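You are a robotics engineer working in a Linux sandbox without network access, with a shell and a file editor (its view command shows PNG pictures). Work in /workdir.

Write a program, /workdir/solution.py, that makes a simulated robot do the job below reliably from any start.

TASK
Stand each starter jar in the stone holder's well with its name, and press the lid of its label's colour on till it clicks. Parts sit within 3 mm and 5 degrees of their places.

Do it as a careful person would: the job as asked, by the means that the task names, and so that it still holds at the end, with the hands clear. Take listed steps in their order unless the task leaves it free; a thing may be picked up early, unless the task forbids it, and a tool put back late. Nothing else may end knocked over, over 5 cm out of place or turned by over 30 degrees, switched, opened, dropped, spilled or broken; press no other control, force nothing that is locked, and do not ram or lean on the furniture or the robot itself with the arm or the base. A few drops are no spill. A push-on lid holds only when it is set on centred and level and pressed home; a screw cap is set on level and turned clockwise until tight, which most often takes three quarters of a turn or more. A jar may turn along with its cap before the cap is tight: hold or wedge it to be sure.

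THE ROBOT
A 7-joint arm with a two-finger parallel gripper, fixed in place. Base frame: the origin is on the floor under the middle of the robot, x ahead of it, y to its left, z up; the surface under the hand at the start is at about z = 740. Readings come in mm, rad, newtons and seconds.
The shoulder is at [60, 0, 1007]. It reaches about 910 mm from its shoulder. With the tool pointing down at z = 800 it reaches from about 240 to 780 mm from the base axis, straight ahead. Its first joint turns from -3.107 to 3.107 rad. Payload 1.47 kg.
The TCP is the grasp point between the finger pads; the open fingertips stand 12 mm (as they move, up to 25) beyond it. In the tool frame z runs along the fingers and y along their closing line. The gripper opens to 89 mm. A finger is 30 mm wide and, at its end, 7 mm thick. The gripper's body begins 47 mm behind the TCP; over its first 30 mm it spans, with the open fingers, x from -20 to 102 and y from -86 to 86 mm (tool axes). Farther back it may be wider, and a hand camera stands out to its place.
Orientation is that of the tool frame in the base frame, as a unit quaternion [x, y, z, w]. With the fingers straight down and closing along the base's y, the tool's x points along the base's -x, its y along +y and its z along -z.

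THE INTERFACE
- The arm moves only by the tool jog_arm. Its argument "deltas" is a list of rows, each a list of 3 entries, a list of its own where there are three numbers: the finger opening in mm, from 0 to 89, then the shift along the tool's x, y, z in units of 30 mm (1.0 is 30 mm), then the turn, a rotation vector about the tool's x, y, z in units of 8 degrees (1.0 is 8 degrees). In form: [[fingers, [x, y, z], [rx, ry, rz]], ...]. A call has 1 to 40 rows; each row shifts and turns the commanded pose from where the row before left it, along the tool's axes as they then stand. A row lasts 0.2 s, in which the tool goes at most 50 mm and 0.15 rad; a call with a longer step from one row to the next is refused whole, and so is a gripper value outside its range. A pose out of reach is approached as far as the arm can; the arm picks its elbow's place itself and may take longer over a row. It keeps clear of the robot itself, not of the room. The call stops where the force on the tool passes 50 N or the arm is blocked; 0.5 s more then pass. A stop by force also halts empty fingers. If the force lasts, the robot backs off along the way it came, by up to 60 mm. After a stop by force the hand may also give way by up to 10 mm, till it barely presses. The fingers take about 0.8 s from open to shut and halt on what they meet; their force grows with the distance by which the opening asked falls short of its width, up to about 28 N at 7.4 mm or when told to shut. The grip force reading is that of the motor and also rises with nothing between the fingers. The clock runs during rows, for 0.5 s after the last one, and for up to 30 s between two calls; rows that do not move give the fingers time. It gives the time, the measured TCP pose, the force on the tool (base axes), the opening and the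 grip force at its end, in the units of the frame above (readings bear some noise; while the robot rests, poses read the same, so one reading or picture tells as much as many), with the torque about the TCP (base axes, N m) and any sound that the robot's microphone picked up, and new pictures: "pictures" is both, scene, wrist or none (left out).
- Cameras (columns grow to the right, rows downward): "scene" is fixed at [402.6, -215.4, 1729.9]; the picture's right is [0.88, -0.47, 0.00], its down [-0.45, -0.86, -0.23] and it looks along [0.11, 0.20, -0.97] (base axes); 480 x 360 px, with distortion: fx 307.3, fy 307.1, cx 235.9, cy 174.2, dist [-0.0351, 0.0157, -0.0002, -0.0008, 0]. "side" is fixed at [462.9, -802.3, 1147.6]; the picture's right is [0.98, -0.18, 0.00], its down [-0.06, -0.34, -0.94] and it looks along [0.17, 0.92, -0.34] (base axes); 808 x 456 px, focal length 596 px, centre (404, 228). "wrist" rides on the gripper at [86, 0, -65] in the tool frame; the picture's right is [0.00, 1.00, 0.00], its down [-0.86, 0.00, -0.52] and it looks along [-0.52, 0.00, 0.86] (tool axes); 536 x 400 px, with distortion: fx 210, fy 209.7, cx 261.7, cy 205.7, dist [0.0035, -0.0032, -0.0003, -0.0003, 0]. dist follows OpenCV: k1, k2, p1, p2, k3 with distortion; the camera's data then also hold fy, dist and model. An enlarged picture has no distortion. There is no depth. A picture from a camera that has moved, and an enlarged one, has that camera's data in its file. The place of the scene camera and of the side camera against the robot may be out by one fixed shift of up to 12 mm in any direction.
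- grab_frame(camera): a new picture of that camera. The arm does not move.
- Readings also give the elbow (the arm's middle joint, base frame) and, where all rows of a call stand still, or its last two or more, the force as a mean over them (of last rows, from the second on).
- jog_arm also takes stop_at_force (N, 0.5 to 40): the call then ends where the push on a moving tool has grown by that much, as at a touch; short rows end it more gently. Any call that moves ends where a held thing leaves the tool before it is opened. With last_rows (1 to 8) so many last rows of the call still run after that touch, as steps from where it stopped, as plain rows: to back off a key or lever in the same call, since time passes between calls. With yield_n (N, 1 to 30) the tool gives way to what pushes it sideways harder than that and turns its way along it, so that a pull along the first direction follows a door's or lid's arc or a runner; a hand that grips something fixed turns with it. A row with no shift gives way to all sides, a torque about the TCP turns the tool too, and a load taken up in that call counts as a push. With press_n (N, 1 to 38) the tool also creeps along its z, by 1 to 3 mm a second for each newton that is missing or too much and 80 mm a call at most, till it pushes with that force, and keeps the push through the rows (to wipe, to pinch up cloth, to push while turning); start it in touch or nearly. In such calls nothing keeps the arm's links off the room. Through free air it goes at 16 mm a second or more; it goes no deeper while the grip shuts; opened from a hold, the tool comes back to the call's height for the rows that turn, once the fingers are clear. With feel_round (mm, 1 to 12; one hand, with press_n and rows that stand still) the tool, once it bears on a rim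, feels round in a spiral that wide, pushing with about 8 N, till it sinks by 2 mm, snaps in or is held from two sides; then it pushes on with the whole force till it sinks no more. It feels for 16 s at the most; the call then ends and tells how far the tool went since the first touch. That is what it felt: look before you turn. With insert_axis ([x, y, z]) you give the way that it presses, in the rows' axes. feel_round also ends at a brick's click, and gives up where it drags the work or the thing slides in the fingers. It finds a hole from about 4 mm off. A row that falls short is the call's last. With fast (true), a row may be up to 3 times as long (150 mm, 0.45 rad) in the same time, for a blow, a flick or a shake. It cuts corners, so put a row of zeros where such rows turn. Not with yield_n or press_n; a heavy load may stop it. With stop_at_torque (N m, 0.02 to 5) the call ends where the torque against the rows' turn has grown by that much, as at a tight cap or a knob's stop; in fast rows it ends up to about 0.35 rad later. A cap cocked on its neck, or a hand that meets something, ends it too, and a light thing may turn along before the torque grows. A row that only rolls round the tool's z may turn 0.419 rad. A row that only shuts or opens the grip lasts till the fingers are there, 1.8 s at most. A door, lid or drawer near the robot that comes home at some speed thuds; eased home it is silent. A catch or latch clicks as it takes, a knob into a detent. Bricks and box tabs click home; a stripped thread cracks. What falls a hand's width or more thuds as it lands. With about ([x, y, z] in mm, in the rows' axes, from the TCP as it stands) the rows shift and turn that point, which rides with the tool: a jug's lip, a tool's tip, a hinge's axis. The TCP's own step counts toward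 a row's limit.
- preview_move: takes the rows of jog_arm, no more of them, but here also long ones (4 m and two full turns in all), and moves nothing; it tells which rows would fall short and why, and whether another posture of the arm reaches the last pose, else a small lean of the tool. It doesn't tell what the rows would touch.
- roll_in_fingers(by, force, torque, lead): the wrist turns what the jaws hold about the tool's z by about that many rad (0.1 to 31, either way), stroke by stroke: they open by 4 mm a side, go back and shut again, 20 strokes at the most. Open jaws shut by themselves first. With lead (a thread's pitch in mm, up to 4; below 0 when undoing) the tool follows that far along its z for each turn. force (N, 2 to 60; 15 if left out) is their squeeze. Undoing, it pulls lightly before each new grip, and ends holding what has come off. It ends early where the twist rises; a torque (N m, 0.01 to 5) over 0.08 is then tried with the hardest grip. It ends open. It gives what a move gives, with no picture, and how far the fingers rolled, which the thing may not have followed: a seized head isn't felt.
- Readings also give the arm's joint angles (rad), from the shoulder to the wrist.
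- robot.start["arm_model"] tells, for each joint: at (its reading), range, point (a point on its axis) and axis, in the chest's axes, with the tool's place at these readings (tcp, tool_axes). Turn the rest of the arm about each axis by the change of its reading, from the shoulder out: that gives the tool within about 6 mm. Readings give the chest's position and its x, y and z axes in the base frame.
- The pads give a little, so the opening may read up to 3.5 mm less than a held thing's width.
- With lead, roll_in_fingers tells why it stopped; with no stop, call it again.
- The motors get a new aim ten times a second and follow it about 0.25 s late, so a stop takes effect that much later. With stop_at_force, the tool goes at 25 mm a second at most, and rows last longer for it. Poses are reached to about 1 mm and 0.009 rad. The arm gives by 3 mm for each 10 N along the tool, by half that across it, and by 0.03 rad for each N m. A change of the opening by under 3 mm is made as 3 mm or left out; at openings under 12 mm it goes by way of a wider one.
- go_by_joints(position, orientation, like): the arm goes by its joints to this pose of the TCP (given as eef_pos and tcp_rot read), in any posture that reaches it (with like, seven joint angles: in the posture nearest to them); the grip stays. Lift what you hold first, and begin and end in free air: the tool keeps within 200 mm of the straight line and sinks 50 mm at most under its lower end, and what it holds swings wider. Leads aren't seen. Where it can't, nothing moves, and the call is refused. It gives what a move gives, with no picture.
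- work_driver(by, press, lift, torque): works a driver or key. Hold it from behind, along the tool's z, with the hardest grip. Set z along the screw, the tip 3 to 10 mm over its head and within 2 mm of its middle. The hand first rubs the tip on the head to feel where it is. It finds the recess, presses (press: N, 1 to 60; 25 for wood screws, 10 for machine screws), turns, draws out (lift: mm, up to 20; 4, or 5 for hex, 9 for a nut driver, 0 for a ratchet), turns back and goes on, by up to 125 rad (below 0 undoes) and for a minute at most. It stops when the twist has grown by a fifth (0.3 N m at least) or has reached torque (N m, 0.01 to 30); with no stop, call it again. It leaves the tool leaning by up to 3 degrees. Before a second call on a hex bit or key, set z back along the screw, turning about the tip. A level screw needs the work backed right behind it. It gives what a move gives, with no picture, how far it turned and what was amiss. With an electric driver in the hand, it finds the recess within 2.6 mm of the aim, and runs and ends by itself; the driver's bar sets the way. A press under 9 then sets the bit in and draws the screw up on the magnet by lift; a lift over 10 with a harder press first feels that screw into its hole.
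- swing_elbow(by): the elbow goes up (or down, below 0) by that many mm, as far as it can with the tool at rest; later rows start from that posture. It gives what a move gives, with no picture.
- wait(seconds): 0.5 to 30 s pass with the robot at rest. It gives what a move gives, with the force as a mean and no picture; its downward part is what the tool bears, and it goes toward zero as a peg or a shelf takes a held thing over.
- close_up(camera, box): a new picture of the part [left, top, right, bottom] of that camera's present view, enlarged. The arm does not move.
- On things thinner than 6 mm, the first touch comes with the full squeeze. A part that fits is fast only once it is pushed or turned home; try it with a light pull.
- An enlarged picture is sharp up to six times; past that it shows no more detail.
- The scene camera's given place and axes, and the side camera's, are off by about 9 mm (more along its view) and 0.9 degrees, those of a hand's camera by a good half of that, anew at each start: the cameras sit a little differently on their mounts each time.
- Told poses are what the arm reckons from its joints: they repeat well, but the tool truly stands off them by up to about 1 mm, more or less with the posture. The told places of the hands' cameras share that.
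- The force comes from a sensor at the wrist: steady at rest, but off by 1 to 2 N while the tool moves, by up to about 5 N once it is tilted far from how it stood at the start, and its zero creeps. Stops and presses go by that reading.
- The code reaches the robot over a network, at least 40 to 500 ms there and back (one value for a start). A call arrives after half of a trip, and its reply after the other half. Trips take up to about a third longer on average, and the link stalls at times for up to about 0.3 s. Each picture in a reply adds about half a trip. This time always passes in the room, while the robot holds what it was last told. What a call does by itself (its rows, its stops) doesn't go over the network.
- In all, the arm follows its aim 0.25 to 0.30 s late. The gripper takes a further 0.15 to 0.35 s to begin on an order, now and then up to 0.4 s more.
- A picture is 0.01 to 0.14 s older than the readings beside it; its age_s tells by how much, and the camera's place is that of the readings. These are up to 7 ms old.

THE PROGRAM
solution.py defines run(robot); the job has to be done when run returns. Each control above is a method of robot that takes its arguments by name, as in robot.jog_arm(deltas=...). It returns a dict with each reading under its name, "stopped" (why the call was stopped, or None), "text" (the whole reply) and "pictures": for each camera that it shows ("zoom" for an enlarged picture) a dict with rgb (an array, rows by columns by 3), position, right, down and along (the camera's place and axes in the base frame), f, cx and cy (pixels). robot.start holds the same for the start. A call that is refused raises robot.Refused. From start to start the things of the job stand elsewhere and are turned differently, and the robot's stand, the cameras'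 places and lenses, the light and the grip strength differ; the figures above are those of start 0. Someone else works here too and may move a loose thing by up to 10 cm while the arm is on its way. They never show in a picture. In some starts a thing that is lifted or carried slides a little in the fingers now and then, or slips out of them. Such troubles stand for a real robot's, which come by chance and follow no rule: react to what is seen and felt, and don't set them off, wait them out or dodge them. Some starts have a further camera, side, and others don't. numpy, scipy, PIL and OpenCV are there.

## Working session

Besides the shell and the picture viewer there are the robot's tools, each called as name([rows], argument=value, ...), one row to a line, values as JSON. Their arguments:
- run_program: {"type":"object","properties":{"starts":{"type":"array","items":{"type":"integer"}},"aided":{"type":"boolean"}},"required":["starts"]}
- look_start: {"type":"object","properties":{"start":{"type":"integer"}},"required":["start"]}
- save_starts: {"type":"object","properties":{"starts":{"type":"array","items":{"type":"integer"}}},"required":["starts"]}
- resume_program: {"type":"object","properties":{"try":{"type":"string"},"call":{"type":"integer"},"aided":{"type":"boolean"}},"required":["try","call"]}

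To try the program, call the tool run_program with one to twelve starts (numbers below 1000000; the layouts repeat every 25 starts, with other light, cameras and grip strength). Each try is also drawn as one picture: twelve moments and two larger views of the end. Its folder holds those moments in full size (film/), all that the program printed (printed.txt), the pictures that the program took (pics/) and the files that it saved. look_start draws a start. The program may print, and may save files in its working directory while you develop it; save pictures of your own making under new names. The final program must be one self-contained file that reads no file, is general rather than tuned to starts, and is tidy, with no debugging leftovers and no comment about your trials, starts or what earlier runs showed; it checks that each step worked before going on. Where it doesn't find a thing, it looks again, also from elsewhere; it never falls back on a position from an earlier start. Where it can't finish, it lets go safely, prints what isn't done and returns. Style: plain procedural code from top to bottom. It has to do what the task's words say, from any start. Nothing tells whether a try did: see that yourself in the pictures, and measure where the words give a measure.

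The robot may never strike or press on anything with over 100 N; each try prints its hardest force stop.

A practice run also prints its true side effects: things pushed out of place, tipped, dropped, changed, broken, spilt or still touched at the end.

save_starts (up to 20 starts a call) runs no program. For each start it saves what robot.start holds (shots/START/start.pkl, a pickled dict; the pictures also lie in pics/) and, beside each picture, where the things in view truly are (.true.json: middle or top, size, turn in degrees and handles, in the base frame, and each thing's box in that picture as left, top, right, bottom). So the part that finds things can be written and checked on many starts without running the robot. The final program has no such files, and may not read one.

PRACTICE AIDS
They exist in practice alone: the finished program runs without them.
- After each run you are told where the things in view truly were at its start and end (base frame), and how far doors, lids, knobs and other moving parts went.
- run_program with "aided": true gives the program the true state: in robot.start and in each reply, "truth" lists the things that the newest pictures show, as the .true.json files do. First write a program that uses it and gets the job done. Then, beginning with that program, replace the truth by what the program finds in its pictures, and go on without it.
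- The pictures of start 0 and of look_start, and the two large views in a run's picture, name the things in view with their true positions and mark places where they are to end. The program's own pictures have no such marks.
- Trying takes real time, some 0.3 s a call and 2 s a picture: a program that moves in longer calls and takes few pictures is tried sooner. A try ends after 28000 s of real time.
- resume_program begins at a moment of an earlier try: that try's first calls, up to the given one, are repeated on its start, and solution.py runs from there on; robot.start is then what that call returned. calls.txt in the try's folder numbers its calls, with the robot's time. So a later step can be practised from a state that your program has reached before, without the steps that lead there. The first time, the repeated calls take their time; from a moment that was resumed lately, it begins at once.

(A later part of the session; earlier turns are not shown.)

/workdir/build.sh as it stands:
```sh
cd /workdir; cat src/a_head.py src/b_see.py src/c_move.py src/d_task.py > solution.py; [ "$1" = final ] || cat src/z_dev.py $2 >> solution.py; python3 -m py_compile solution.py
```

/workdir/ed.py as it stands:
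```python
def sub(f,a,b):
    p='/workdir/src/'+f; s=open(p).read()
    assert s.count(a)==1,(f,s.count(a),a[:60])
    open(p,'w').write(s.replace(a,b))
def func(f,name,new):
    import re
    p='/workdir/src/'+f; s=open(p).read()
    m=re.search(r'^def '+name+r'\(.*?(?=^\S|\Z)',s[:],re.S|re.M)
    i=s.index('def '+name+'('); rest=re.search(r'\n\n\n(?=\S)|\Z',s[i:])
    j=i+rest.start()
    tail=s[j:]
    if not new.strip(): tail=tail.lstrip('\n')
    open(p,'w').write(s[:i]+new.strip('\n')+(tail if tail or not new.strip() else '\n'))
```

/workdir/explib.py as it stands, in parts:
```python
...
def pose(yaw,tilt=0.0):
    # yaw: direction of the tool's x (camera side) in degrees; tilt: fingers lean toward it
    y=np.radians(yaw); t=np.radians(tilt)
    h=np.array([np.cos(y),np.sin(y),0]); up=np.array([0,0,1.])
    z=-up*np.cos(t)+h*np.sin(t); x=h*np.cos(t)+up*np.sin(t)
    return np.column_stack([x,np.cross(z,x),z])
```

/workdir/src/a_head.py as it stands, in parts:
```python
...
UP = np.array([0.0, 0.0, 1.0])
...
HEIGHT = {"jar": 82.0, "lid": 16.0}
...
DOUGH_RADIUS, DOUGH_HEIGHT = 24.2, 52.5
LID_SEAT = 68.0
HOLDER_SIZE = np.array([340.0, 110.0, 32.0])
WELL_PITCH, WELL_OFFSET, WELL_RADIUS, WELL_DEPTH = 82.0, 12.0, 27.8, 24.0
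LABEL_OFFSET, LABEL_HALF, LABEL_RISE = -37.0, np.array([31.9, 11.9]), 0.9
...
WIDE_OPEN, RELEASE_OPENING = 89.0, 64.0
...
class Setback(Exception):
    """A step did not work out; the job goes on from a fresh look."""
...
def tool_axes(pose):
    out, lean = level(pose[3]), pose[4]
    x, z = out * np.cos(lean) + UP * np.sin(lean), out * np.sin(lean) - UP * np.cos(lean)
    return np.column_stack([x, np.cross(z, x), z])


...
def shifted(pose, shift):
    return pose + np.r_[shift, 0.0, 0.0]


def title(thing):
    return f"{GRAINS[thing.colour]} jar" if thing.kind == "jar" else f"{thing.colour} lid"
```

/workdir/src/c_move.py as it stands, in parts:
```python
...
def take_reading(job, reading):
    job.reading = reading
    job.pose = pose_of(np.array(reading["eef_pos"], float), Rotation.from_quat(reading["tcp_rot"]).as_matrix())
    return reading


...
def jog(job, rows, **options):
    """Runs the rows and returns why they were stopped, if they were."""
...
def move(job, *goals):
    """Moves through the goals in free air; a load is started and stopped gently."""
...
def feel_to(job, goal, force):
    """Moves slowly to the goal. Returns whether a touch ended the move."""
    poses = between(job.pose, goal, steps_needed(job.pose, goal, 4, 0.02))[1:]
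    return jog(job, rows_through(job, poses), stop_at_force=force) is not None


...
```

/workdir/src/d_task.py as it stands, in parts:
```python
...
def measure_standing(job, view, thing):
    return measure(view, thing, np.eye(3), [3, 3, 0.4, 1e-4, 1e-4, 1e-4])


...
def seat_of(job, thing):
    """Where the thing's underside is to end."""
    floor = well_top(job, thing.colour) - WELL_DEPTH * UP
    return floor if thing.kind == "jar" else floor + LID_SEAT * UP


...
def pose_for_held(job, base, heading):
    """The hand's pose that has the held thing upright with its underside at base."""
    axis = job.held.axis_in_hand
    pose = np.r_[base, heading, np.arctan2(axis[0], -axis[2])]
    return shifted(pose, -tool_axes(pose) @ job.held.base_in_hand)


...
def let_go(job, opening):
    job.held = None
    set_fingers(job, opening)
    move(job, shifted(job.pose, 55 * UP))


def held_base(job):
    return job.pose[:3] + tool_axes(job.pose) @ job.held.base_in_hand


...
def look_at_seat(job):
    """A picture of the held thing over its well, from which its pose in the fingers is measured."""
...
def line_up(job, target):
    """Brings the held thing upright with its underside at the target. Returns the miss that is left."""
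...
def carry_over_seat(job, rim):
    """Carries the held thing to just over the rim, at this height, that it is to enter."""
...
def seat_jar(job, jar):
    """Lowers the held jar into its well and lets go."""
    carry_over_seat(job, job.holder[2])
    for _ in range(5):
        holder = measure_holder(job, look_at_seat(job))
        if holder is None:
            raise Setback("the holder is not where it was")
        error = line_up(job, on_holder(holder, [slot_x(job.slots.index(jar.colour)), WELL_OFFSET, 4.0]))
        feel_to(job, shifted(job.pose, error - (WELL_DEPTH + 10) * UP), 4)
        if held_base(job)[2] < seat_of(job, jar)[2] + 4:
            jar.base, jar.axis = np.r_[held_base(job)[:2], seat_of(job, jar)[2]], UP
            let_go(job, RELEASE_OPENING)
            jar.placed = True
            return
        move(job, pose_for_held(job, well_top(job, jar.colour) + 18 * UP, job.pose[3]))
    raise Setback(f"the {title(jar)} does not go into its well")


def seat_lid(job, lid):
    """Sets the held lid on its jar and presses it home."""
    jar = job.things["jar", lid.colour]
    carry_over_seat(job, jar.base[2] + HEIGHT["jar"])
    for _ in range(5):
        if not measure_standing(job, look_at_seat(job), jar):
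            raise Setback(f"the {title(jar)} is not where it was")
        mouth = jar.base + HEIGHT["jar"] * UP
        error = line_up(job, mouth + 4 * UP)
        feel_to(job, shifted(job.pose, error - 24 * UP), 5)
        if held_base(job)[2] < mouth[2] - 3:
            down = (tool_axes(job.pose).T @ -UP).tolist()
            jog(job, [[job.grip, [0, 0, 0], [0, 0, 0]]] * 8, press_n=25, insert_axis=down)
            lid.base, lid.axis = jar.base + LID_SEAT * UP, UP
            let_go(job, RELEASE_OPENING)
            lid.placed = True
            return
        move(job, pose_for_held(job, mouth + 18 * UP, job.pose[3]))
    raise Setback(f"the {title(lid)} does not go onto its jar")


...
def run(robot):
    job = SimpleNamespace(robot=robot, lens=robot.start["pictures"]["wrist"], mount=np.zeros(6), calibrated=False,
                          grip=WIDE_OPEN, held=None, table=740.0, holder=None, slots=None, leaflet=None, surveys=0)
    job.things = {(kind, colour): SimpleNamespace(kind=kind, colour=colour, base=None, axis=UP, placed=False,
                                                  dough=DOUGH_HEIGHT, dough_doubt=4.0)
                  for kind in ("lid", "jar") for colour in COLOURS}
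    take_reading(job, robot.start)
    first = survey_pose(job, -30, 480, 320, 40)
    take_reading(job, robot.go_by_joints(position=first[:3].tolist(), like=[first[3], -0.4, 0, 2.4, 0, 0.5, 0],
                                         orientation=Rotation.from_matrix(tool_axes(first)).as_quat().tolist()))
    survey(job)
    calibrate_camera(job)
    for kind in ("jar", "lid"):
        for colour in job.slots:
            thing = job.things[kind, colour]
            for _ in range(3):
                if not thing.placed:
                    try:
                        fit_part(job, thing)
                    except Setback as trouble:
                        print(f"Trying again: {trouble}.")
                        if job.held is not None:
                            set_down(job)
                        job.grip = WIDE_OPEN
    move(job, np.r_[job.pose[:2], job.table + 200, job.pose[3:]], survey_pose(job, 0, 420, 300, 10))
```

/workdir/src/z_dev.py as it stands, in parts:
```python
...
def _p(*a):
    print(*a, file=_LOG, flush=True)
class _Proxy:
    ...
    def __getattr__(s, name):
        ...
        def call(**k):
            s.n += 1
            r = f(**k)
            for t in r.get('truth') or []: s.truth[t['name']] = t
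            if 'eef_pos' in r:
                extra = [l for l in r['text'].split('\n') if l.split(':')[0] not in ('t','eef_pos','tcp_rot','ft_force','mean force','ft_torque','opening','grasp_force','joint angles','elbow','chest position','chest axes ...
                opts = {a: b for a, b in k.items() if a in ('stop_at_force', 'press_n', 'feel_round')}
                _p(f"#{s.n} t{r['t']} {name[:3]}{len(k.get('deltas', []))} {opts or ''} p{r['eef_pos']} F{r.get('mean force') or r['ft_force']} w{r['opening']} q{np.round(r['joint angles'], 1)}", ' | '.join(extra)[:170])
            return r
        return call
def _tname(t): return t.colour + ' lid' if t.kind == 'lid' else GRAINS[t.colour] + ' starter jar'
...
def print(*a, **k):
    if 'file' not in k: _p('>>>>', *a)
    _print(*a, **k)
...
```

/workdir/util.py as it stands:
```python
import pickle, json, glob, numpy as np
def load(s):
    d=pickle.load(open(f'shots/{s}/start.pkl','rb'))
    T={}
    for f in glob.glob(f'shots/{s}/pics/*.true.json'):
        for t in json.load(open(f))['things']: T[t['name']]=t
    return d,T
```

```bash
cd /workdir && cat > e1.py <<'EOF'
from ed import *
sub('a_head.py','LID_SEAT = 68.0','LID_SEAT = 70.0')
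sub('a_head.py','82.0, 12.0, 27.8, 24.0','82.0, 12.0, 27.8, 20.0')
sub('c_move.py','''    job.reading = reading
''','''    job.reading = reading
    job.snaps += "snap" in str(reading.get("heard"))
''')
func('d_task.py','seat_lid','''
def press_down(job):
    """Presses straight down, harder if need be. Returns whether a click was heard."""
    snaps = job.snaps
    for force in (25, 36):
        if job.snaps == snaps:
            jog(job, [[job.grip, [0, 0, 0], [0, 0, 0]]] * 8, press_n=force,
                insert_axis=(tool_axes(job.pose).T @ -UP).tolist())
    return job.snaps > snaps


def seat_lid(job, lid):
    """Sets the held lid on its jar and presses it home."""
    jar = job.things["jar", lid.colour]
    carry_over_seat(job, jar.base[2] + HEIGHT["jar"])
    for _ in range(5):
        if not measure_standing(job, look_at_seat(job), jar):
            raise Setback(f"the {title(jar)} is not where it was")
        mouth = jar.base + HEIGHT["jar"] * UP
        error = line_up(job, mouth + 4 * UP)
        feel_to(job, shifted(job.pose, error - 24 * UP), 5)
        if held_base(job)[2] < mouth[2] - 5 and press_down(job):
            lid.base, lid.axis = jar.base + LID_SEAT * UP, UP
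            let_go(job, RELEASE_OPENING)
            lid.placed = True
            return
        move(job, pose_for_held(job, mouth + 18 * UP, job.pose[3]))
    raise Setback(f"the {title(lid)} does not go onto its jar")
''')
sub('d_task.py','seat_of(job, jar)[2] + 4:','seat_of(job, jar)[2] + 6:')
sub('d_task.py','leaflet=None, surveys=0)','leaflet=None, surveys=0,\n                          snaps=0)')
sub('d_task.py','''                if not thing.placed:
                    try:''','''                if not thing.placed and (kind == "jar" or job.things["jar", colour].placed):
                    try:''')
sub('z_dev.py','''            for t in r.get('truth') or []: s.truth[t['name']] = t
''','''            for t in r.get('truth') or []:
                o = s.truth.get(t['name']); h = _J.get('job') and _J['job'].held
                if o and 'centre' in t and not (h and _tname(h) == t['name']) and (np.linalg.norm(np.subtract(t['centre'], o['centre'])) > 6 or abs(t.get('tilt', 0) - o.get('tilt', 0)) > 6):
                    _p(f"   !! #{s.n} TRUTH {t['name']} {o['centre']} -> {t['centre']} tilt {t.get('tilt')}")
                s.truth[t['name']] = t
''')
sub('z_dev.py',"' | '.join(extra)[:170])","' | '.join(extra).replace('the force on the tool changed by as much as was asked', 'TOUCH').replace(\"; the commanded pose now lies on the row's line, as far along as the tool got\", '')[:300], r.get('heard') or '')")
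EOF
python3 e1.py && sh build.sh dev && python3 -c "
import util
st,tr=util.load(0)
print([k for k in st]); print({k:list(v) for k,v in tr.items()})"
```

```text
['stopped', 'text', 't', 'eef_pos', 'tcp_rot', 'ft_force', 'ft_torque', 'opening', 'grasp_force', 'joint angles', 'elbow', 'chest position', 'chest axes', 'pictures', 'arm_model']
{'jar holder': ['name', 'centre', 'size', 'yaw', 'tilt', 'foot_top_z', 'box'], 'rye starter jar': ['name', 'centre', 'size', 'yaw', 'tilt', 'foot_top_z', 'box'], 'wheat starter jar': ['name', 'centre', 'size', 'yaw', 'tilt', 'foot_top_z', 'box'], 'spelt starter jar': ['name', 'centre', 'size', 'yaw', 'tilt', 'foot_top_z', 'box'], 'barley starter jar': ['name', 'centre', 'size', 'yaw', 'tilt', 'foot_top_z', 'box'], 'red lid': ['name', 'centre', 'size', 'yaw', 'tilt', 'foot_top_z', 'box'], 'yellow lid': ['name', 'centre', 'size', 'yaw', 'tilt', 'foot_top_z', 'box'], 'green lid': ['name', 'centre', 'size', 'yaw', 'tilt', 'foot_top_z', 'box'], 'blue lid': ['name', 'centre', 'size', 'yaw', 'tilt', 'foot_top_z', 'box']}
```

run_program(starts=[1,2,4,5,7,8], aided=true)

```text
start 1: the program crashed; ended at 48 s after 47 calls; force stops 0; side effects: none; picture: runs/009_start1/film.png
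truly, at the start (base frame, mm): jar holder middle [706.0, -62.0, 756.0], turned -94.0 degrees; rye starter jar middle [655.0, -324.0, 781.0], turned 155.0 degrees; wheat starter jar middle [551.0, -302.0, 781.0], turned 110.0 degrees; spelt starter jar middle [416.0, 118.0, 781.0], turned 134.0 degrees; barley starter jar middle [472.0, 19.0, 781.0], turned -150.0 degrees; red lid middle [527.0, 135.0, 748.0], turned -131.0 degrees; yellow lid middle [692.0, 249.0, 748.0], turned -157.0 degrees; green lid middle [663.0, -432.0, 748.0], turned 26.0 degrees; blue lid middle [520.0, -99.0, 748.0], turned -29.0 degrees
truly, at the end (base frame, mm): jar holder middle [706.0, -62.0, 756.0], turned -94.0 degrees; rye starter jar middle [655.0, -324.0, 781.0], turned 155.0 degrees; wheat starter jar middle [551.0, -302.0, 781.0], turned 110.0 degrees; spelt starter jar middle [416.0, 118.0, 781.0], turned 134.0 degrees; barley starter jar middle [472.0, 19.0, 781.0], turned -150.0 degrees; red lid middle [527.0, 135.0, 748.0], turned -131.0 degrees; yellow lid middle [692.0, 249.0, 748.0], turned -157.0 degrees; green lid middle [663.0, -432.0, 748.0], turned 26.0 degrees; blue lid middle [520.0, -99.0, 748.0], turned -29.0 degrees; leaflet middle [918.0, -16.0, 873.0], turned -91.0 degrees
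Traceback (most recent call last):
  File "solution.py", line 1066, in run
    try: _run(_J['r'])
         ~~~~^^^^^^^^^
  File "solution.py", line 996, in run
    calibrate_camera(job)
    ~~~~~~~~~~~~~~~~^^^^^
  File "solution.py", line 700, in calibrate_camera
    raise Setback("the pictures of the holder do not agree")
<run_path>.Setback: the pictures of the holder do not agree

start 2: the program ran to its end; ended at 331 s after 180 calls; force stops 0; side effects: none; picture: runs/009_start2/film.png
truly, at the start (base frame, mm): jar holder middle [599.0, -25.0, 756.0], turned -177.0 degrees; rye starter jar middle [701.0, -248.0, 781.0], turned -150.0 degrees; wheat starter jar middle [634.0, -370.0, 781.0], turned 44.0 degrees; spelt starter jar middle [618.0, 121.0, 781.0], turned 68.0 degrees; barley starter jar middle [799.0, 303.0, 781.0], turned -65.0 degrees; red lid middle [527.0, 181.0, 748.0], turned -149.0 degrees; yellow lid middle [654.0, 343.0, 748.0], turned 57.0 degrees; green lid middle [844.0, -339.0, 748.0], turned -116.0 degrees; blue lid middle [584.0, -273.0, 748.0], turned -167.0 degrees
truly, at the end (base frame, mm): jar holder middle [599.0, -25.0, 756.0], turned -177.0 degrees; rye starter jar middle [724.0, -30.0, 793.0], turned -131.0 degrees; wheat starter jar middle [642.0, -35.0, 793.0], turned 74.0 degrees; spelt starter jar middle [560.0, -39.0, 793.0], turned 50.0 degrees; barley starter jar middle [478.0, -44.0, 793.0], turned -92.0 degrees; red lid middle [724.0, -30.0, 830.0], turned -173.0 degrees; yellow lid middle [642.0, -35.0, 830.0], turned 25.0 degrees; green lid middle [560.0, -39.0, 830.0], turned -100.0 degrees; blue lid middle [478.0, -44.0, 830.0], turned -147.0 degrees

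start 4: the program ran to its end; ended at 321 s after 205 calls; force stops 0; side effects: none; picture: runs/009_start4/film.png
truly, at the start (base frame, mm): jar holder middle [680.0, 50.0, 756.0], turned -90.0 degrees; rye starter jar middle [741.0, -202.0, 781.0], turned 95.0 degrees; wheat starter jar middle [596.0, -194.0, 781.0], turned 49.0 degrees; spelt starter jar middle [660.0, 356.0, 781.0], turned -34.0 degrees; barley starter jar middle [483.0, 384.0, 781.0], turned -72.0 degrees; red lid middle [475.0, 159.0, 748.0], turned 114.0 degrees; yellow lid middle [752.0, 343.0, 748.0], turned 78.0 degrees; green lid middle [811.0, -110.0, 748.0], turned 8.0 degrees; blue lid middle [565.0, 42.0, 748.0], turned 0.0 degrees
truly, at the end (base frame, mm): jar holder middle [680.0, 50.0, 756.0], turned -90.0 degrees; rye starter jar middle [693.0, 173.0, 793.0], turned 128.0 degrees; wheat starter jar middle [691.0, 92.0, 793.0], turned 117.0 degrees; spelt starter jar middle [693.0, 9.0, 793.0], turned -114.0 degrees; barley starter jar middle [693.0, -73.0, 793.0], turned -172.0 degrees; red lid middle [693.0, 173.0, 830.0], turned 150.0 degrees; yellow lid middle [691.0, 92.0, 830.0], turned 110.0 degrees; green lid middle [693.0, 9.0, 830.0], turned -63.0 degrees; blue lid middle [693.0, -73.0, 830.0], turned -64.0 degrees
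Trying again: the wheat jar is not where it was.

start 5: the program ran to its end; ended at 532 s after 318 calls; force stops 0; side effects: none; picture: runs/009_start5/film.png
truly, at the start (base frame, mm): jar holder middle [680.0, 50.0, 756.0], turned -90.0 degrees; rye starter jar middle [539.0, -163.0, 781.0], turned -48.0 degrees; wheat starter jar middle [650.0, -330.0, 781.0], turned -152.0 degrees; spelt starter jar middle [434.0, 323.0, 781.0], turned 90.0 degrees; barley starter jar middle [554.0, 437.0, 781.0], turned 113.0 degrees; red lid middle [556.0, 84.0, 748.0], turned 32.0 degrees; yellow lid middle [724.0, 317.0, 748.0], turned -4.0 degrees; green lid middle [792.0, 71.0, 748.0], turned 84.0 degrees; blue lid middle [494.0, -22.0, 748.0], turned -138.0 degrees
truly, at the end (base frame, mm): jar holder middle [680.0, 50.0, 756.0], turned -90.0 degrees; rye starter jar middle [693.0, 173.0, 793.0], turned -14.0 degrees; wheat starter jar middle [692.0, 92.0, 793.0], turned -75.0 degrees; spelt starter jar middle [693.0, 9.0, 793.0], turned -4.0 degrees; barley starter jar middle [693.0, -73.0, 793.0], turned 14.0 degrees; red lid middle [613.0, 295.0, 748.0], turned 139.0 degrees; yellow lid middle [692.0, 92.0, 830.0], turned 28.0 degrees; green lid middle [693.0, 9.0, 830.0], turned -1.0 degrees; blue lid middle [693.0, -73.0, 830.0], turned 169.0 degrees
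Trying again: the part slipped out of the fingers.
Trying again: the red lid does not go onto its jar.
Trying again: the red lid does not go onto its jar.

start 7: the program ran to its end; ended at 353 s after 263 calls; force stops 0; side effects: none; picture: runs/009_start7/film.png
truly, at the start (base frame, mm): jar holder middle [646.0, -13.0, 756.0], turned 83.0 degrees; rye starter jar middle [581.0, -313.0, 781.0], turned 13.0 degrees; wheat starter jar middle [589.0, -420.0, 781.0], turned -116.0 degrees; spelt starter jar middle [409.0, 54.0, 781.0], turned 26.0 degrees; barley starter jar middle [791.0, 217.0, 781.0], turned 50.0 degrees; red lid middle [640.0, 376.0, 748.0], turned -112.0 degrees; yellow lid middle [562.0, 217.0, 748.0], turned 115.0 degrees; green lid middle [795.0, -343.0, 748.0], turned 172.0 degrees; blue lid middle [506.0, 14.0, 748.0], turned 84.0 degrees
truly, at the end (base frame, mm): jar holder middle [646.0, -13.0, 756.0], turned 83.0 degrees; rye starter jar middle [620.0, -134.0, 793.0], turned 31.0 degrees; wheat starter jar middle [630.0, -52.0, 793.0], turned -33.0 degrees; spelt starter jar middle [639.0, 29.0, 793.0], turned 60.0 degrees; barley starter jar middle [791.0, 217.0, 781.0], turned 50.0 degrees; red lid middle [620.0, -134.0, 830.0], turned 151.0 degrees; yellow lid middle [630.0, -52.0, 830.0], turned 146.0 degrees; green lid middle [639.0, 29.0, 830.0], turned -117.0 degrees; blue lid middle [506.0, 14.0, 748.0], turned 84.0 degrees
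Trying again: the barley jar is not where it was.
Trying again: the barley jar is not where it was.
Trying again: the barley jar is not where it was.

start 8: the program ran to its end; ended at 343 s after 315 calls; force stops 0; side effects: none; picture: runs/009_start8/film.png
truly, at the start (base frame, mm): jar holder middle [702.0, -29.0, 756.0], turned -104.0 degrees; rye starter jar middle [516.0, -281.0, 781.0], turned 6.0 degrees; wheat starter jar middle [460.0, -51.0, 781.0], turned 165.0 degrees; spelt starter jar middle [545.0, 35.0, 781.0], turned -149.0 degrees; barley starter jar middle [750.0, 263.0, 781.0], turned -101.0 degrees; red lid middle [535.0, 124.0, 748.0], turned -179.0 degrees; yellow lid middle [604.0, 207.0, 748.0], turned 107.0 degrees; green lid middle [766.0, -296.0, 748.0], turned -67.0 degrees; blue lid middle [674.0, -279.0, 748.0], turned -52.0 degrees
truly, at the end (base frame, mm): jar holder middle [702.0, -29.0, 756.0], turned -104.0 degrees; rye starter jar middle [743.0, 88.0, 793.0], turned 46.0 degrees; wheat starter jar middle [459.0, -53.0, 781.0], turned 164.0 degrees; spelt starter jar middle [704.0, -72.0, 793.0], turned -160.0 degrees; barley starter jar middle [684.0, -151.0, 793.0], turned 175.0 degrees; red lid middle [743.0, 88.0, 830.0], turned 176.0 degrees; yellow lid middle [604.0, 207.0, 748.0], turned 107.0 degrees; green lid middle [704.0, -72.0, 830.0], turned -1.0 degrees; blue lid middle [684.0, -151.0, 830.0], turned -101.0 degrees
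Trying again: the wheat jar is not where it was.
Trying again: the wheat jar is not where it was.
Trying again: the wheat jar is not where it was.
```

```bash
cd /workdir && grep -v "^#" runs/009_start1/dev.txt | cut -c1-150 | head -40; for s in 2 4 5 7 8; do echo == $s; grep -E "!!|>>>>|left|thud|heard: [^s]" runs/009_start$s/dev.txt | cut -c1-330; done
```

```text
   calibrate 0.30 [ -8.2  -1.6  -6.4 -12.6   2.3  -4.7] [712.2 -49.6 773.6 -93.8]
   spot_leaflet [816.    1.8  -1.1]
   spot_upright red lid 1.00 [519.9 147.3 741.6]
   spot_upright yellow lid 0.84 [682.7 260.2 741.6]
   spot_upright green lid 0.80 [ 669.1 -419.7  741.6]
   spot_upright blue lid 1.00 [525.6 -84.5 741.6]
   spot_upright rye jar 0.47 [669.3 100.3 773.6]
   spot_upright wheat jar 0.81 [ 541.6 -285.7  741.6]
   spot_upright spelt jar 0.32 [675.  -67.8 773.6]
   spot_upright barley jar 0.30 [ 651.7 -133.5  773.6]
   calibrate 0.19 [-11.5  -1.6  -6.8  -7.8   1.2  -7.3] [711.8 -45.2 774.2 -93.6]
   spot_upright red lid 1.00 [523.9 153.5 742.2]
   spot_upright yellow lid 1.00 [698.8 268.9 742.2]
   spot_upright green lid 1.00 [ 669.2 -415.1  742.2]
   spot_upright blue lid 1.00 [525.9 -81.7 742.2]
   spot_upright rye jar 0.57 [ 652.8 -304.4  742.2]
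   spot_upright wheat jar 0.97 [ 540.1 -280.8  742.2]
   spot_upright spelt jar 0.58 [422.2 136.2 742.2]
   spot_upright barley jar 0.39 [460.6  36.6 742.2]
   calibrate 0.18 [-12.7  -2.7  -7.2 -10.7   2.6  -7.7] [711.9 -44.4 774.  -93.6]
Traceback (most recent call last):
  File "solution.py", line 1066, in run
    try: _run(_J['r'])
         ~~~~^^^^^^^^^
  File "solution.py", line 996, in run
    calibrate_camera(job)
    ~~~~~~~~~~~~~~~~^^^^^
  File "solution.py", line 700, in calibrate_camera
    raise Setback("the pictures of the holder do not agree")
<run_path>.Setback: the pictures of the holder do not agree

== 2
   !! #146 TRUTH green lid [680.0, -226.0, 753.0] -> [679.0, -225.0, 748.0] tilt 0
== 4
>>>> Trying again: the wheat jar is not where it was.
== 5
#124 t232.1 jog22  p[564.4, 124.1, 864.4] F[0.1, -0.5, -0.6] w31.4 q[-0.   0.3  0.3  2.  -0.1  0.9 -0.6] stopped in row 15: the held thing left the tool; the commanded pose is now the measured one 
>>>> Trying again: the part slipped out of the fingers.
>>>> Trying again: the red lid does not go onto its jar.
>>>> Trying again: the red lid does not go onto its jar.
== 7
>>>> Trying again: the barley jar is not where it was.
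>>>> Trying again: the barley jar is not where it was.
>>>> Trying again: the barley jar is not where it was.
== 8
>>>> Trying again: the wheat jar is not where it was.
>>>> Trying again: the wheat jar is not where it was.
>>>> Trying again: the wheat jar is not where it was.
```

```bash
cd /workdir && ls runs/009_start1/pics | head -50 | tr '\n' ' '; cat mont.py ov.py | head -70
```

```text
000_scene.json 000_scene.png 000_side.json 000_side.png 000_wrist.json 000_wrist.png 003_wrist.json 003_wrist.png 006_wrist.json 006_wrist.png 008_wrist.json 008_wrist.png 010_wrist.json 010_wrist.png 013_wrist.json 013_wrist.png 015_wrist.json 015_wrist.png 016_zoom.json 016_zoom.png 017_zoom.json 017_zoom.png 018_zoom.json 018_zoom.png 019_zoom.json 019_zoom.png 022_wrist.json 022_wrist.png 023_zoom.json 023_zoom.png 024_zoom.json 024_zoom.png 025_zoom.json 025_zoom.png 026_zoom.json 026_zoom.png 028_wrist.json 028_wrist.png 029_zoom.json 029_zoom.png 030_zoom.json 030_zoom.png 031_zoom.json 031_zoom.png 032_zoom.json 032_zoom.png 035_wrist.json 035_wrist.png 036_zoom.json 036_zoom.png import sys,cv2,numpy as np
def mont(ims,cols,out,size=None):
    if size is None: size=(max(i.shape[1] for i in ims),max(i.shape[0] for i in ims))
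    tiles=[]
    for i in ims:
        s=min(size[0]/i.shape[1],size[1]/i.shape[0])
        if abs(s-1)>0.02: i=cv2.resize(i,None,fx=s,fy=s,interpolation=cv2.INTER_AREA if s<1 else cv2.INTER_CUBIC)
        t=np.zeros((size[1],size[0],3),np.uint8); i=i[:size[1],:size[0]]; t[:i.shape[0],:i.shape[1]]=i; tiles.append(t)
    while len(tiles)%cols: tiles.append(np.zeros_like(tiles[0]))
    cv2.imwrite(out,np.vstack([np.hstack(tiles[k:k+cols]) for k in range(0,len(tiles),cols)]))
if __name__=='__main__':
    mont([cv2.imread(f) for f in sys.argv[3:]],int(sys.argv[1]),sys.argv[2])
import sys,pickle
exec(open('src/a_head.py').read()+open('src/b_see.py').read())
from mont import mont
def loadrec(run):
    R=pickle.load(open(run+'/rec.pkl','rb'))
    for e in R: e['pic']['rgb']=cv2.imdecode(e['pic']['rgb'],1)
    return R
def draw(e,im=None,holder=None):
    v=make_view(e['pic'],e['mount']); im=e['pic']['rgb'][...,::-1].copy() if im is None else im
    b,a,d=e['after']; aside=np.linalg.norm(np.cross(v.origin-b,a)); facing=max(10,np.degrees(np.arccos(min(1,27.2/aside))))
    cs=round_outline(v,e['kind'],e['colour'],b,a,d,facing)
    if holder is not None: cs+=holder_outline(holder,list(COLOURS),COLOURS,True)
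    for c in cs:
        for u in project(v,c[0]): cv2.circle(im,tuple(np.clip(np.rint(u),-999,999).astype(int)),1,(255,0,255),-1)
    cv2.putText(im,f"#{e['n']} {e['kind']} {e['ok']}",(5,20),0,.6,(0,255,255),2)
    return im
if __name__=='__main__':
    R=loadrec(sys.argv[1]); ns=eval(sys.argv[2]); H=np.array(eval(sys.argv[3]))/[1,1,1,57.296] if len(sys.argv)>3 else None
    ims=[]
    for n in ns:
        im=None
        for e in R:
            if e['n']==n: im=draw(e,im,H)
        if im is not None: ims.append(im)
    mont(ims,min(3,len(ims)),'pics/a.png')
```

```bash
cd /workdir && P=runs/009_start1/pics; python3 mont.py 3 pics/a.png $P/003_wrist.png $P/006_wrist.png $P/008_wrist.png $P/010_wrist.png $P/013_wrist.png $P/000_scene.png; cat t_survey.py
```

```text
import sys,pickle,time
exec(open('src/a_head.py').read()+open('src/b_see.py').read())
from util import load
from mont import mont
np.set_printoptions(precision=1,suppress=True,linewidth=170)
ims=[]
for run in sys.argv[1:]:
    s=int(run.split('start')[1].strip('/')); T=load(s%25)[1]
    pics,tr=pickle.load(open(run+'/survey.pkl','rb'))
    t=time.time()
    job=SimpleNamespace(mount=np.zeros(6))
    views=[make_view(p,job.mount) for p in pics]
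    job.holder,job.slots=spot_holder(views,772.)
    h0=job.holder.copy()
    q=calibrate(job,views)
    job.leaflet=spot_leaflet(job,views)
    lt=[x for x in tr if x['name']=='leaflet']
    print(s,h0,job.holder[:3]-T['jar holder']['centre']-[0,0,16],round(q,2),job.mount*[1,1,1,1e3,1e3,1e3],job.leaflet*[1,1,57.3],[(x['centre'][:2]-75*level(np.radians(x['yaw']+90))[:2],x['yaw']+90) for x in lt])
    job.things={(k,c):SimpleNamespace(kind=k,colour=c,base=None,axis=UP) for k in('lid','jar') for c in COLOURS}
    o=''
    for th in job.things.values():
        sc,th.base=spot_upright(job,views,th)
        n=th.colour+' lid' if th.kind=='lid' else GRAINS[th.colour]+' starter jar'
        o+=f' {th.kind[0]}{th.colour[0]} {sc:.2f}/{np.linalg.norm(th.base[:2]-T[n]["centre"][:2]):.0f}'
    print('   ',o,round(time.time()-t,1))
    for v in views:
        im=v.picture['rgb'][...,::-1].copy()
        cv2.polylines(im,[project(v,leaflet_corners(job)).astype(np.int32)],True,(255,0,255),1)
        for c,col in zip(COLOURS,[(0,0,255),(0,255,255),(0,255,0),(255,0,0)]): im[v.masks[c]]=col
        ims.append(im)
mont(ims[:10],4,'pics/a.png',(480,360))
```

View /workdir/pics/a.png

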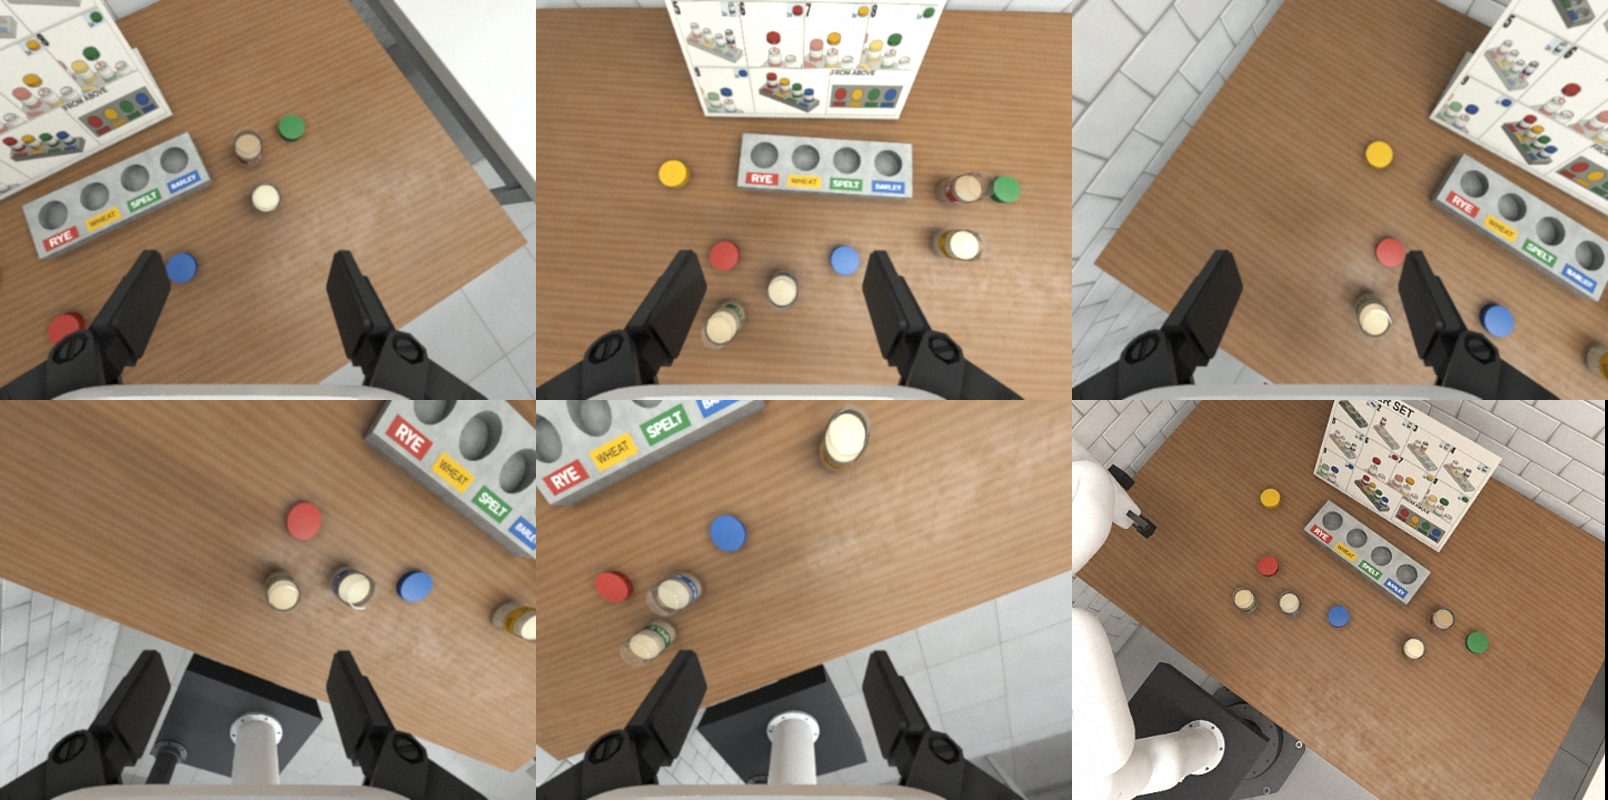

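```bash
cd /workdir && for s in 4 7 8; do echo == $s; grep -B5 -m1 ">>>>" runs/009_start$s/dev.txt | cut -c1-190; grep -E "calibrate|spot_" runs/009_start$s/dev.txt | head -11 | cut -c1-90; done
```

```text
== 4
#138 t210.2 jog1  p[749.9, 341.8, 777.9] F[-0.9, -0.4, 0.5] w54.8 q[ 0.4  1.1  0.   1.1 -0.1  0.7  0. ]  
   #139 meas yellow lid True [ 98 100] base[752.2 342.7 750.1] hand[-7.2 -0.2 27.4] tilt[0.8 0.4] d52.5 err[ 0.3  0.8 -0.9] ttilt0
#140 t216.4 jog24  p[689.3, 87.5, 879.1] F[-0.9, -0.5, 0.7] w54.8 q[-0.2  0.5  0.4  1.7  0.2  0.7 -1.1]  
   #141 meas yellow lid True [96 94] base[690.7  89.7 850.3] hand[-7.8 -0.2 27.9] tilt[-0.1 -0.2] d52.5 err[-0.3 -0.3 -1.7] ttilt1
   #141 meas wheat jar False [39 17  0] base[692.1  90.6 750.9] hand[-42.2   0.5 121.2] tilt[0. 0.] d54.6 err[ 0.1 -0.4 -1.1] ttilt0
>>>> Trying again: the wheat jar is not where it was.
   calibrate 0.65 [ 0.8  5.1 -8.9 -4.7  8.9 10.8] [681.6  50.2 770.5 -90. ]
   spot_leaflet [842.  172.   -0.7]
   spot_upright red lid 1.00 [475.3 159.5 738.5]
   spot_upright yellow lid 1.00 [755.4 344.3 738.5]
   spot_upright green lid 0.94 [ 815.  -109.8  738.5]
   spot_upright blue lid 0.99 [566.7  43.2 738.5]
   spot_upright rye jar 0.54 [ 743.3 -201.5  738.5]
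   spot_upright wheat jar 0.94 [ 597.5 -194.2  738.5]
   spot_upright spelt jar 0.25 [660.2 357.1 738.5]
   spot_upright barley jar 0.28 [484.6 385.3 738.5]
   calibrate 0.41 [ 0.7  4.9 -8.6 -6.   8.3 10.1] [680.7  50.4 770.5 -90. ]
== 7
#110 t154.8 jog4  p[639.1, 28.7, 867.0] F[-0.2, -0.1, -0.1] w64.5 q[-0.   0.5  0.1  1.7 -0.1  1.  -0.7]  
   choose_grasp barley jar [791.  217.8 798.3  16.6  15. ] (78.0, True)
#111 t158.0 jog11  p[791.6, 217.8, 872.4] F[0.2, -0.2, -0.1] w78.0 q[ 0.3  1.   0.   0.9 -0.   1.   0. ]  
   spot_upright barley jar 0.18 [792.1 215.2 738.3]
   spot_upright barley jar 0.03 [795.2 224.5 738.3]
>>>> Trying again: the barley jar is not where it was.
   calibrate 0.64 [ 3.   1.6  7.4  8.5 -6.5  3.8] [646.6 -14.2 770.   83.1]
   spot_leaflet [792. -68.   1.]
   spot_upright red lid 1.00 [642.1 377.  738. ]
   spot_upright yellow lid 1.00 [562.9 218.1 738. ]
   spot_upright green lid 0.91 [ 796.7 -346.2  738. ]
   spot_upright blue lid 0.99 [507.2  13.1 738. ]
   spot_upright rye jar 0.39 [ 580.9 -314.9  738. ]
   spot_upright wheat jar 0.67 [ 590.8 -422.   738. ]
   spot_upright spelt jar 0.15 [411.9  49.  738. ]
   spot_upright barley jar 0.15 [790.7 219.1 738. ]
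   calibrate 0.40 [ 3.   1.4  7.7  7.5 -6.9  3. ] [646.2 -13.8 770.   83.2]
== 8
#92 t102.1 jog4  p[742.6, 87.8, 866.0] F[-0.1, 0.1, -0.2] w64.0 q[ 0.1  0.9  0.1  1.  -0.   1.2  0. ]  
   choose_grasp wheat jar [460.9 -51.9 798.8  -7.4   0. ] (78.0, True)
#93 t106.0 jog14  p[461.0, -51.1, 875.0] F[-0.2, 0.2, -0.3] w77.9 q[-0.1 -0.1 -0.1  2.4 -0.   0.8  0. ]  
   spot_upright wheat jar 0.12 [461.7 -54.1 738.8]
   spot_upright wheat jar 0.00 None
>>>> Trying again: the wheat jar is not where it was.
   calibrate 0.74 [ 1.   3.2 -0.9 -2.   5.7 -0.8] [ 703.1  -29.9  771.  -103.8]
   spot_leaflet [874.5 -63.5  -3.5]
   spot_upright red lid 1.00 [535.7 123.7 739. ]
   spot_upright yellow lid 1.00 [608.7 205.5 739. ]
   spot_upright green lid 0.76 [ 768.6 -298.8  739. ]
   spot_upright blue lid 0.89 [ 676.4 -280.4  739. ]
   spot_upright rye jar 0.61 [ 515.6 -281.9  739. ]
   spot_upright wheat jar 0.14 [460.2 -52.3 739. ]
   spot_upright spelt jar 0.17 [544.1  30.9 739. ]
   spot_upright barley jar 0.18 [743.9 258.6 739. ]
   calibrate 0.46 [ 0.9  2.5 -0.4 -4.7  5.  -1.3] [ 702.4  -29.5  770.4 -103.8]
```

```bash
cd /workdir && python3 mont.py 3 pics/a.png runs/009_start4/pics/141_zoom.png runs/009_start7/pics/112_zoom.png runs/009_start7/pics/113_zoom.png runs/009_start8/pics/094_zoom.png runs/009_start8/pics/095_zoom.png runs/009_start8/pics/006_wrist.png; python3 -c "
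import cv2
for f in ['runs/009_start4/pics/141_zoom.png','runs/009_start7/pics/112_zoom.png','runs/009_start8/pics/094_zoom.png']: print(cv2.imread(f).shape)"
```

```text
[ WARN:0@0.008] global loadsave.cpp:275 findDecoder imread_('runs/009_start4/pics/141_zoom.png'): can't open/read file: check file path/integrity
[ WARN:0@0.008] global loadsave.cpp:275 findDecoder imread_('runs/009_start7/pics/112_zoom.png'): can't open/read file: check file path/integrity
[ WARN:0@0.015] global loadsave.cpp:275 findDecoder imread_('runs/009_start8/pics/094_zoom.png'): can't open/read file: check file path/integrity
[ WARN:0@0.015] global loadsave.cpp:275 findDecoder imread_('runs/009_start8/pics/095_zoom.png'): can't open/read file: check file path/integrity
Traceback (most recent call last):
  File "/workdir/mont.py", line 12, in <module>
    mont([cv2.imread(f) for f in sys.argv[3:]],int(sys.argv[1]),sys.argv[2])
    ~~~~^^^^^^^^^^^^^^^^^^^^^^^^^^^^^^^^^^^^^^^^^^^^^^^^^^^^^^^^^^^^^^^^^^^^
  File "/workdir/mont.py", line 3, in mont
    if size is None: size=(max(i.shape[1] for i in ims),max(i.shape[0] for i in ims))
                           ~~~^^^^^^^^^^^^^^^^^^^^^^^^^
  File "/workdir/mont.py", line 3, in <genexpr>
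    if size is None: size=(max(i.shape[1] for i in ims),max(i.shape[0] for i in ims))
                               ^^^^^^^
AttributeError: 'NoneType' object has no attribute 'shape'
[ WARN:0@0.008] global loadsave.cpp:275 findDecoder imread_('runs/009_start4/pics/141_zoom.png'): can't open/read file: check file path/integrity
Traceback (most recent call last):
  File "<string>", line 3, in <module>
    for f in ['runs/009_start4/pics/141_zoom.png','runs/009_start7/pics/112_zoom.png','runs/009_start8/pics/094_zoom.png']: print(cv2.imread(f).shape)
                                                                                                                                  ^^^^^^^^^^^^^^^^^^^
AttributeError: 'NoneType' object has no attribute 'shape'
```

View /workdir/pics/a.png

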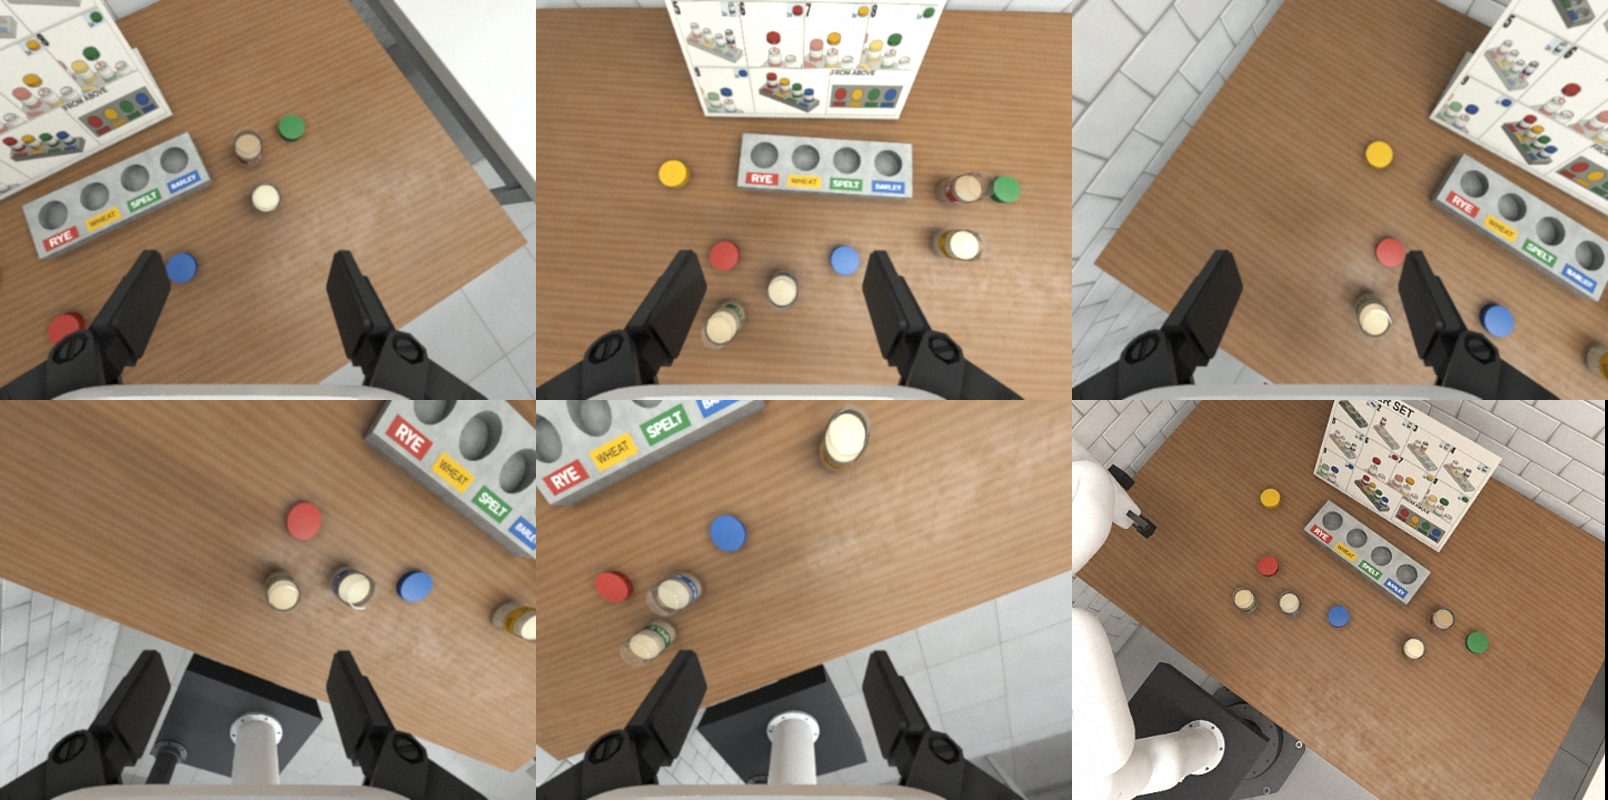

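```bash
cd /workdir && for s in 4 7 8; do ls runs/009_start$s/pics/*.png | xargs -n1 basename | sed 's/.png//' | tr '\n' ' '; echo; done; du -sh runs/009_start4; df -h . | tail -1
```

```text
000_scene 000_side 000_wrist 003_wrist 006_wrist 008_wrist 011_wrist 013_wrist 016_wrist 017_zoom 018_zoom 019_zoom 020_zoom 022_wrist 023_zoom 024_zoom 025_zoom 026_zoom 029_wrist 030_zoom 031_zoom 032_zoom 033_zoom 036_wrist 037_zoom 038_zoom 039_zoom 040_zoom 042_wrist 043_zoom 044_zoom 046_zoom 047_zoom 050_zoom 052_zoom 055_zoom 058_zoom 061_zoom 065_zoom 068_zoom 070_zoom 077_zoom 080_zoom 084_zoom 087_zoom 089_zoom 091_zoom 093_zoom 100_zoom 103_zoom 107_zoom 110_zoom 112_zoom 114_zoom 116_zoom 122_zoom 126_zoom 129_zoom 132_zoom 134_zoom 140_zoom 143_zoom 146_zoom 149_zoom 151_zoom 158_zoom 161_zoom 164_zoom 167_zoom 169_zoom 176_zoom 179_zoom 182_zoom 185_zoom 187_zoom 189_zoom 192_zoom 194_zoom 201_zoom 204_zoom 208_zoom 210_zoom 212_zoom 219_zoom 222_zoom 225_zoom 228_zoom 230_zoom 232_zoom 
000_scene 000_side 000_wrist 003_wrist 006_wrist 008_wrist 011_wrist 013_wrist 016_wrist 017_zoom 018_zoom 019_zoom 020_zoom 022_wrist 023_zoom 025_zoom 026_zoom 027_zoom 029_wrist 030_zoom 031_zoom 032_zoom 033_zoom 036_wrist 037_zoom 038_zoom 039_zoom 040_zoom 043_wrist 044_zoom 045_zoom 046_zoom 047_zoom 050_zoom 052_zoom 055_zoom 058_zoom 061_zoom 065_zoom 068_zoom 070_zoom 072_zoom 079_zoom 083_zoom 086_zoom 089_zoom 091_zoom 094_zoom 097_zoom 099_zoom 101_zoom 104_zoom 107_zoom 113_zoom 117_zoom 120_zoom 123_zoom 125_zoom 127_zoom 133_zoom 134_zoom 137_wrist 138_zoom 139_zoom 140_zoom 141_zoom 143_wrist 144_zoom 145_zoom 146_zoom 147_zoom 149_wrist 150_zoom 152_zoom 153_zoom 154_zoom 156_wrist 157_zoom 158_zoom 159_zoom 160_zoom 162_wrist 163_zoom 164_zoom 165_zoom 167_zoom 169_zoom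 170_zoom 173_wrist 174_zoom 175_zoom 176_zoom 177_zoom 179_wrist 180_zoom 181_zoom 182_zoom 183_zoom 185_wrist 186_zoom 187_zoom 188_zoom 189_zoom 192_wrist 193_zoom 194_zoom 195_zoom 196_zoom 198_wrist 199_zoom 200_zoom 201_zoom 202_zoom 205_zoom 206_zoom 208_zoom 211_zoom 215_zoom 217_zoom 219_zoom 222_zoom 224_zoom 226_zoom 233_zoom 236_zoom 239_zoom 242_zoom 244_zoom 247_zoom 249_zoom 252_zoom 254_zoom 257_zoom 259_zoom 266_zoom 270_zoom 273_zoom 275_zoom 282_zoom 285_zoom 288_zoom 290_zoom 293_zoom 
000_scene 000_side 000_wrist 003_wrist 006_wrist 008_wrist 010_wrist 013_wrist 015_wrist 016_zoom 017_zoom 018_zoom 019_zoom 022_wrist 023_zoom 024_zoom 025_zoom 026_zoom 028_wrist 029_zoom 030_zoom 031_zoom 032_zoom 035_wrist 036_zoom 037_zoom 038_zoom 039_zoom 041_wrist 042_zoom 043_zoom 044_zoom 045_zoom 048_wrist 049_zoom 050_zoom 051_zoom 052_zoom 054_wrist 055_zoom 056_zoom 057_zoom 058_zoom 061_wrist 062_zoom 063_zoom 064_zoom 065_zoom 067_wrist 068_zoom 069_zoom 070_zoom 071_zoom 074_wrist 075_zoom 076_zoom 077_zoom 078_zoom 081_zoom 083_zoom 086_zoom 089_zoom 092_zoom 096_zoom 099_zoom 101_zoom 108_zoom 109_zoom 111_wrist 112_zoom 113_zoom 114_zoom 115_zoom 118_wrist 119_zoom 120_zoom 121_zoom 122_zoom 124_wrist 125_zoom 126_zoom 127_zoom 128_zoom 131_wrist 132_zoom 133_zoom 134_zoom 135_zoom 137_wrist 138_zoom 139_zoom 140_zoom 141_zoom 144_wrist 145_zoom 146_zoom 147_zoom 148_zoom 150_wrist 151_zoom 152_zoom 153_zoom 154_zoom 157_wrist 158_zoom 159_zoom 160_zoom 161_zoom 163_wrist 164_zoom 165_zoom 166_zoom 167_zoom 170_wrist 171_zoom 172_zoom 173_zoom 174_zoom 176_zoom 177_zoom 180_wrist 181_zoom 182_zoom 183_zoom 184_zoom 186_wrist 187_zoom 188_zoom 189_zoom 190_zoom 192_wrist 193_zoom 194_zoom 195_zoom 196_zoom 199_wrist 200_zoom 201_zoom 202_zoom 203_zoom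 205_wrist 206_zoom 207_zoom 208_zoom 209_zoom 212_zoom 213_zoom 215_zoom 218_zoom 222_zoom 224_zoom 226_zoom 232_zoom 236_zoom 239_zoom 242_zoom 244_zoom 250_zoom 253_zoom 256_zoom 259_zoom 261_zoom 263_zoom 266_zoom 268_zoom 271_zoom 273_zoom 275_zoom 278_zoom 280_zoom 282_zoom 285_zoom 287_zoom 290_zoom 292_zoom 294_zoom 296_zoom 299_zoom 301_zoom 307_zoom 311_zoom 314_zoom 316_zoom 318_zoom 326_zoom 330_zoom 333_zoom 335_zoom 337_zoom 339_zoom 341_zoom 343_zoom 
39M	runs/009_start4
/dev/vda        252G  2.2G   80G   3% /
```

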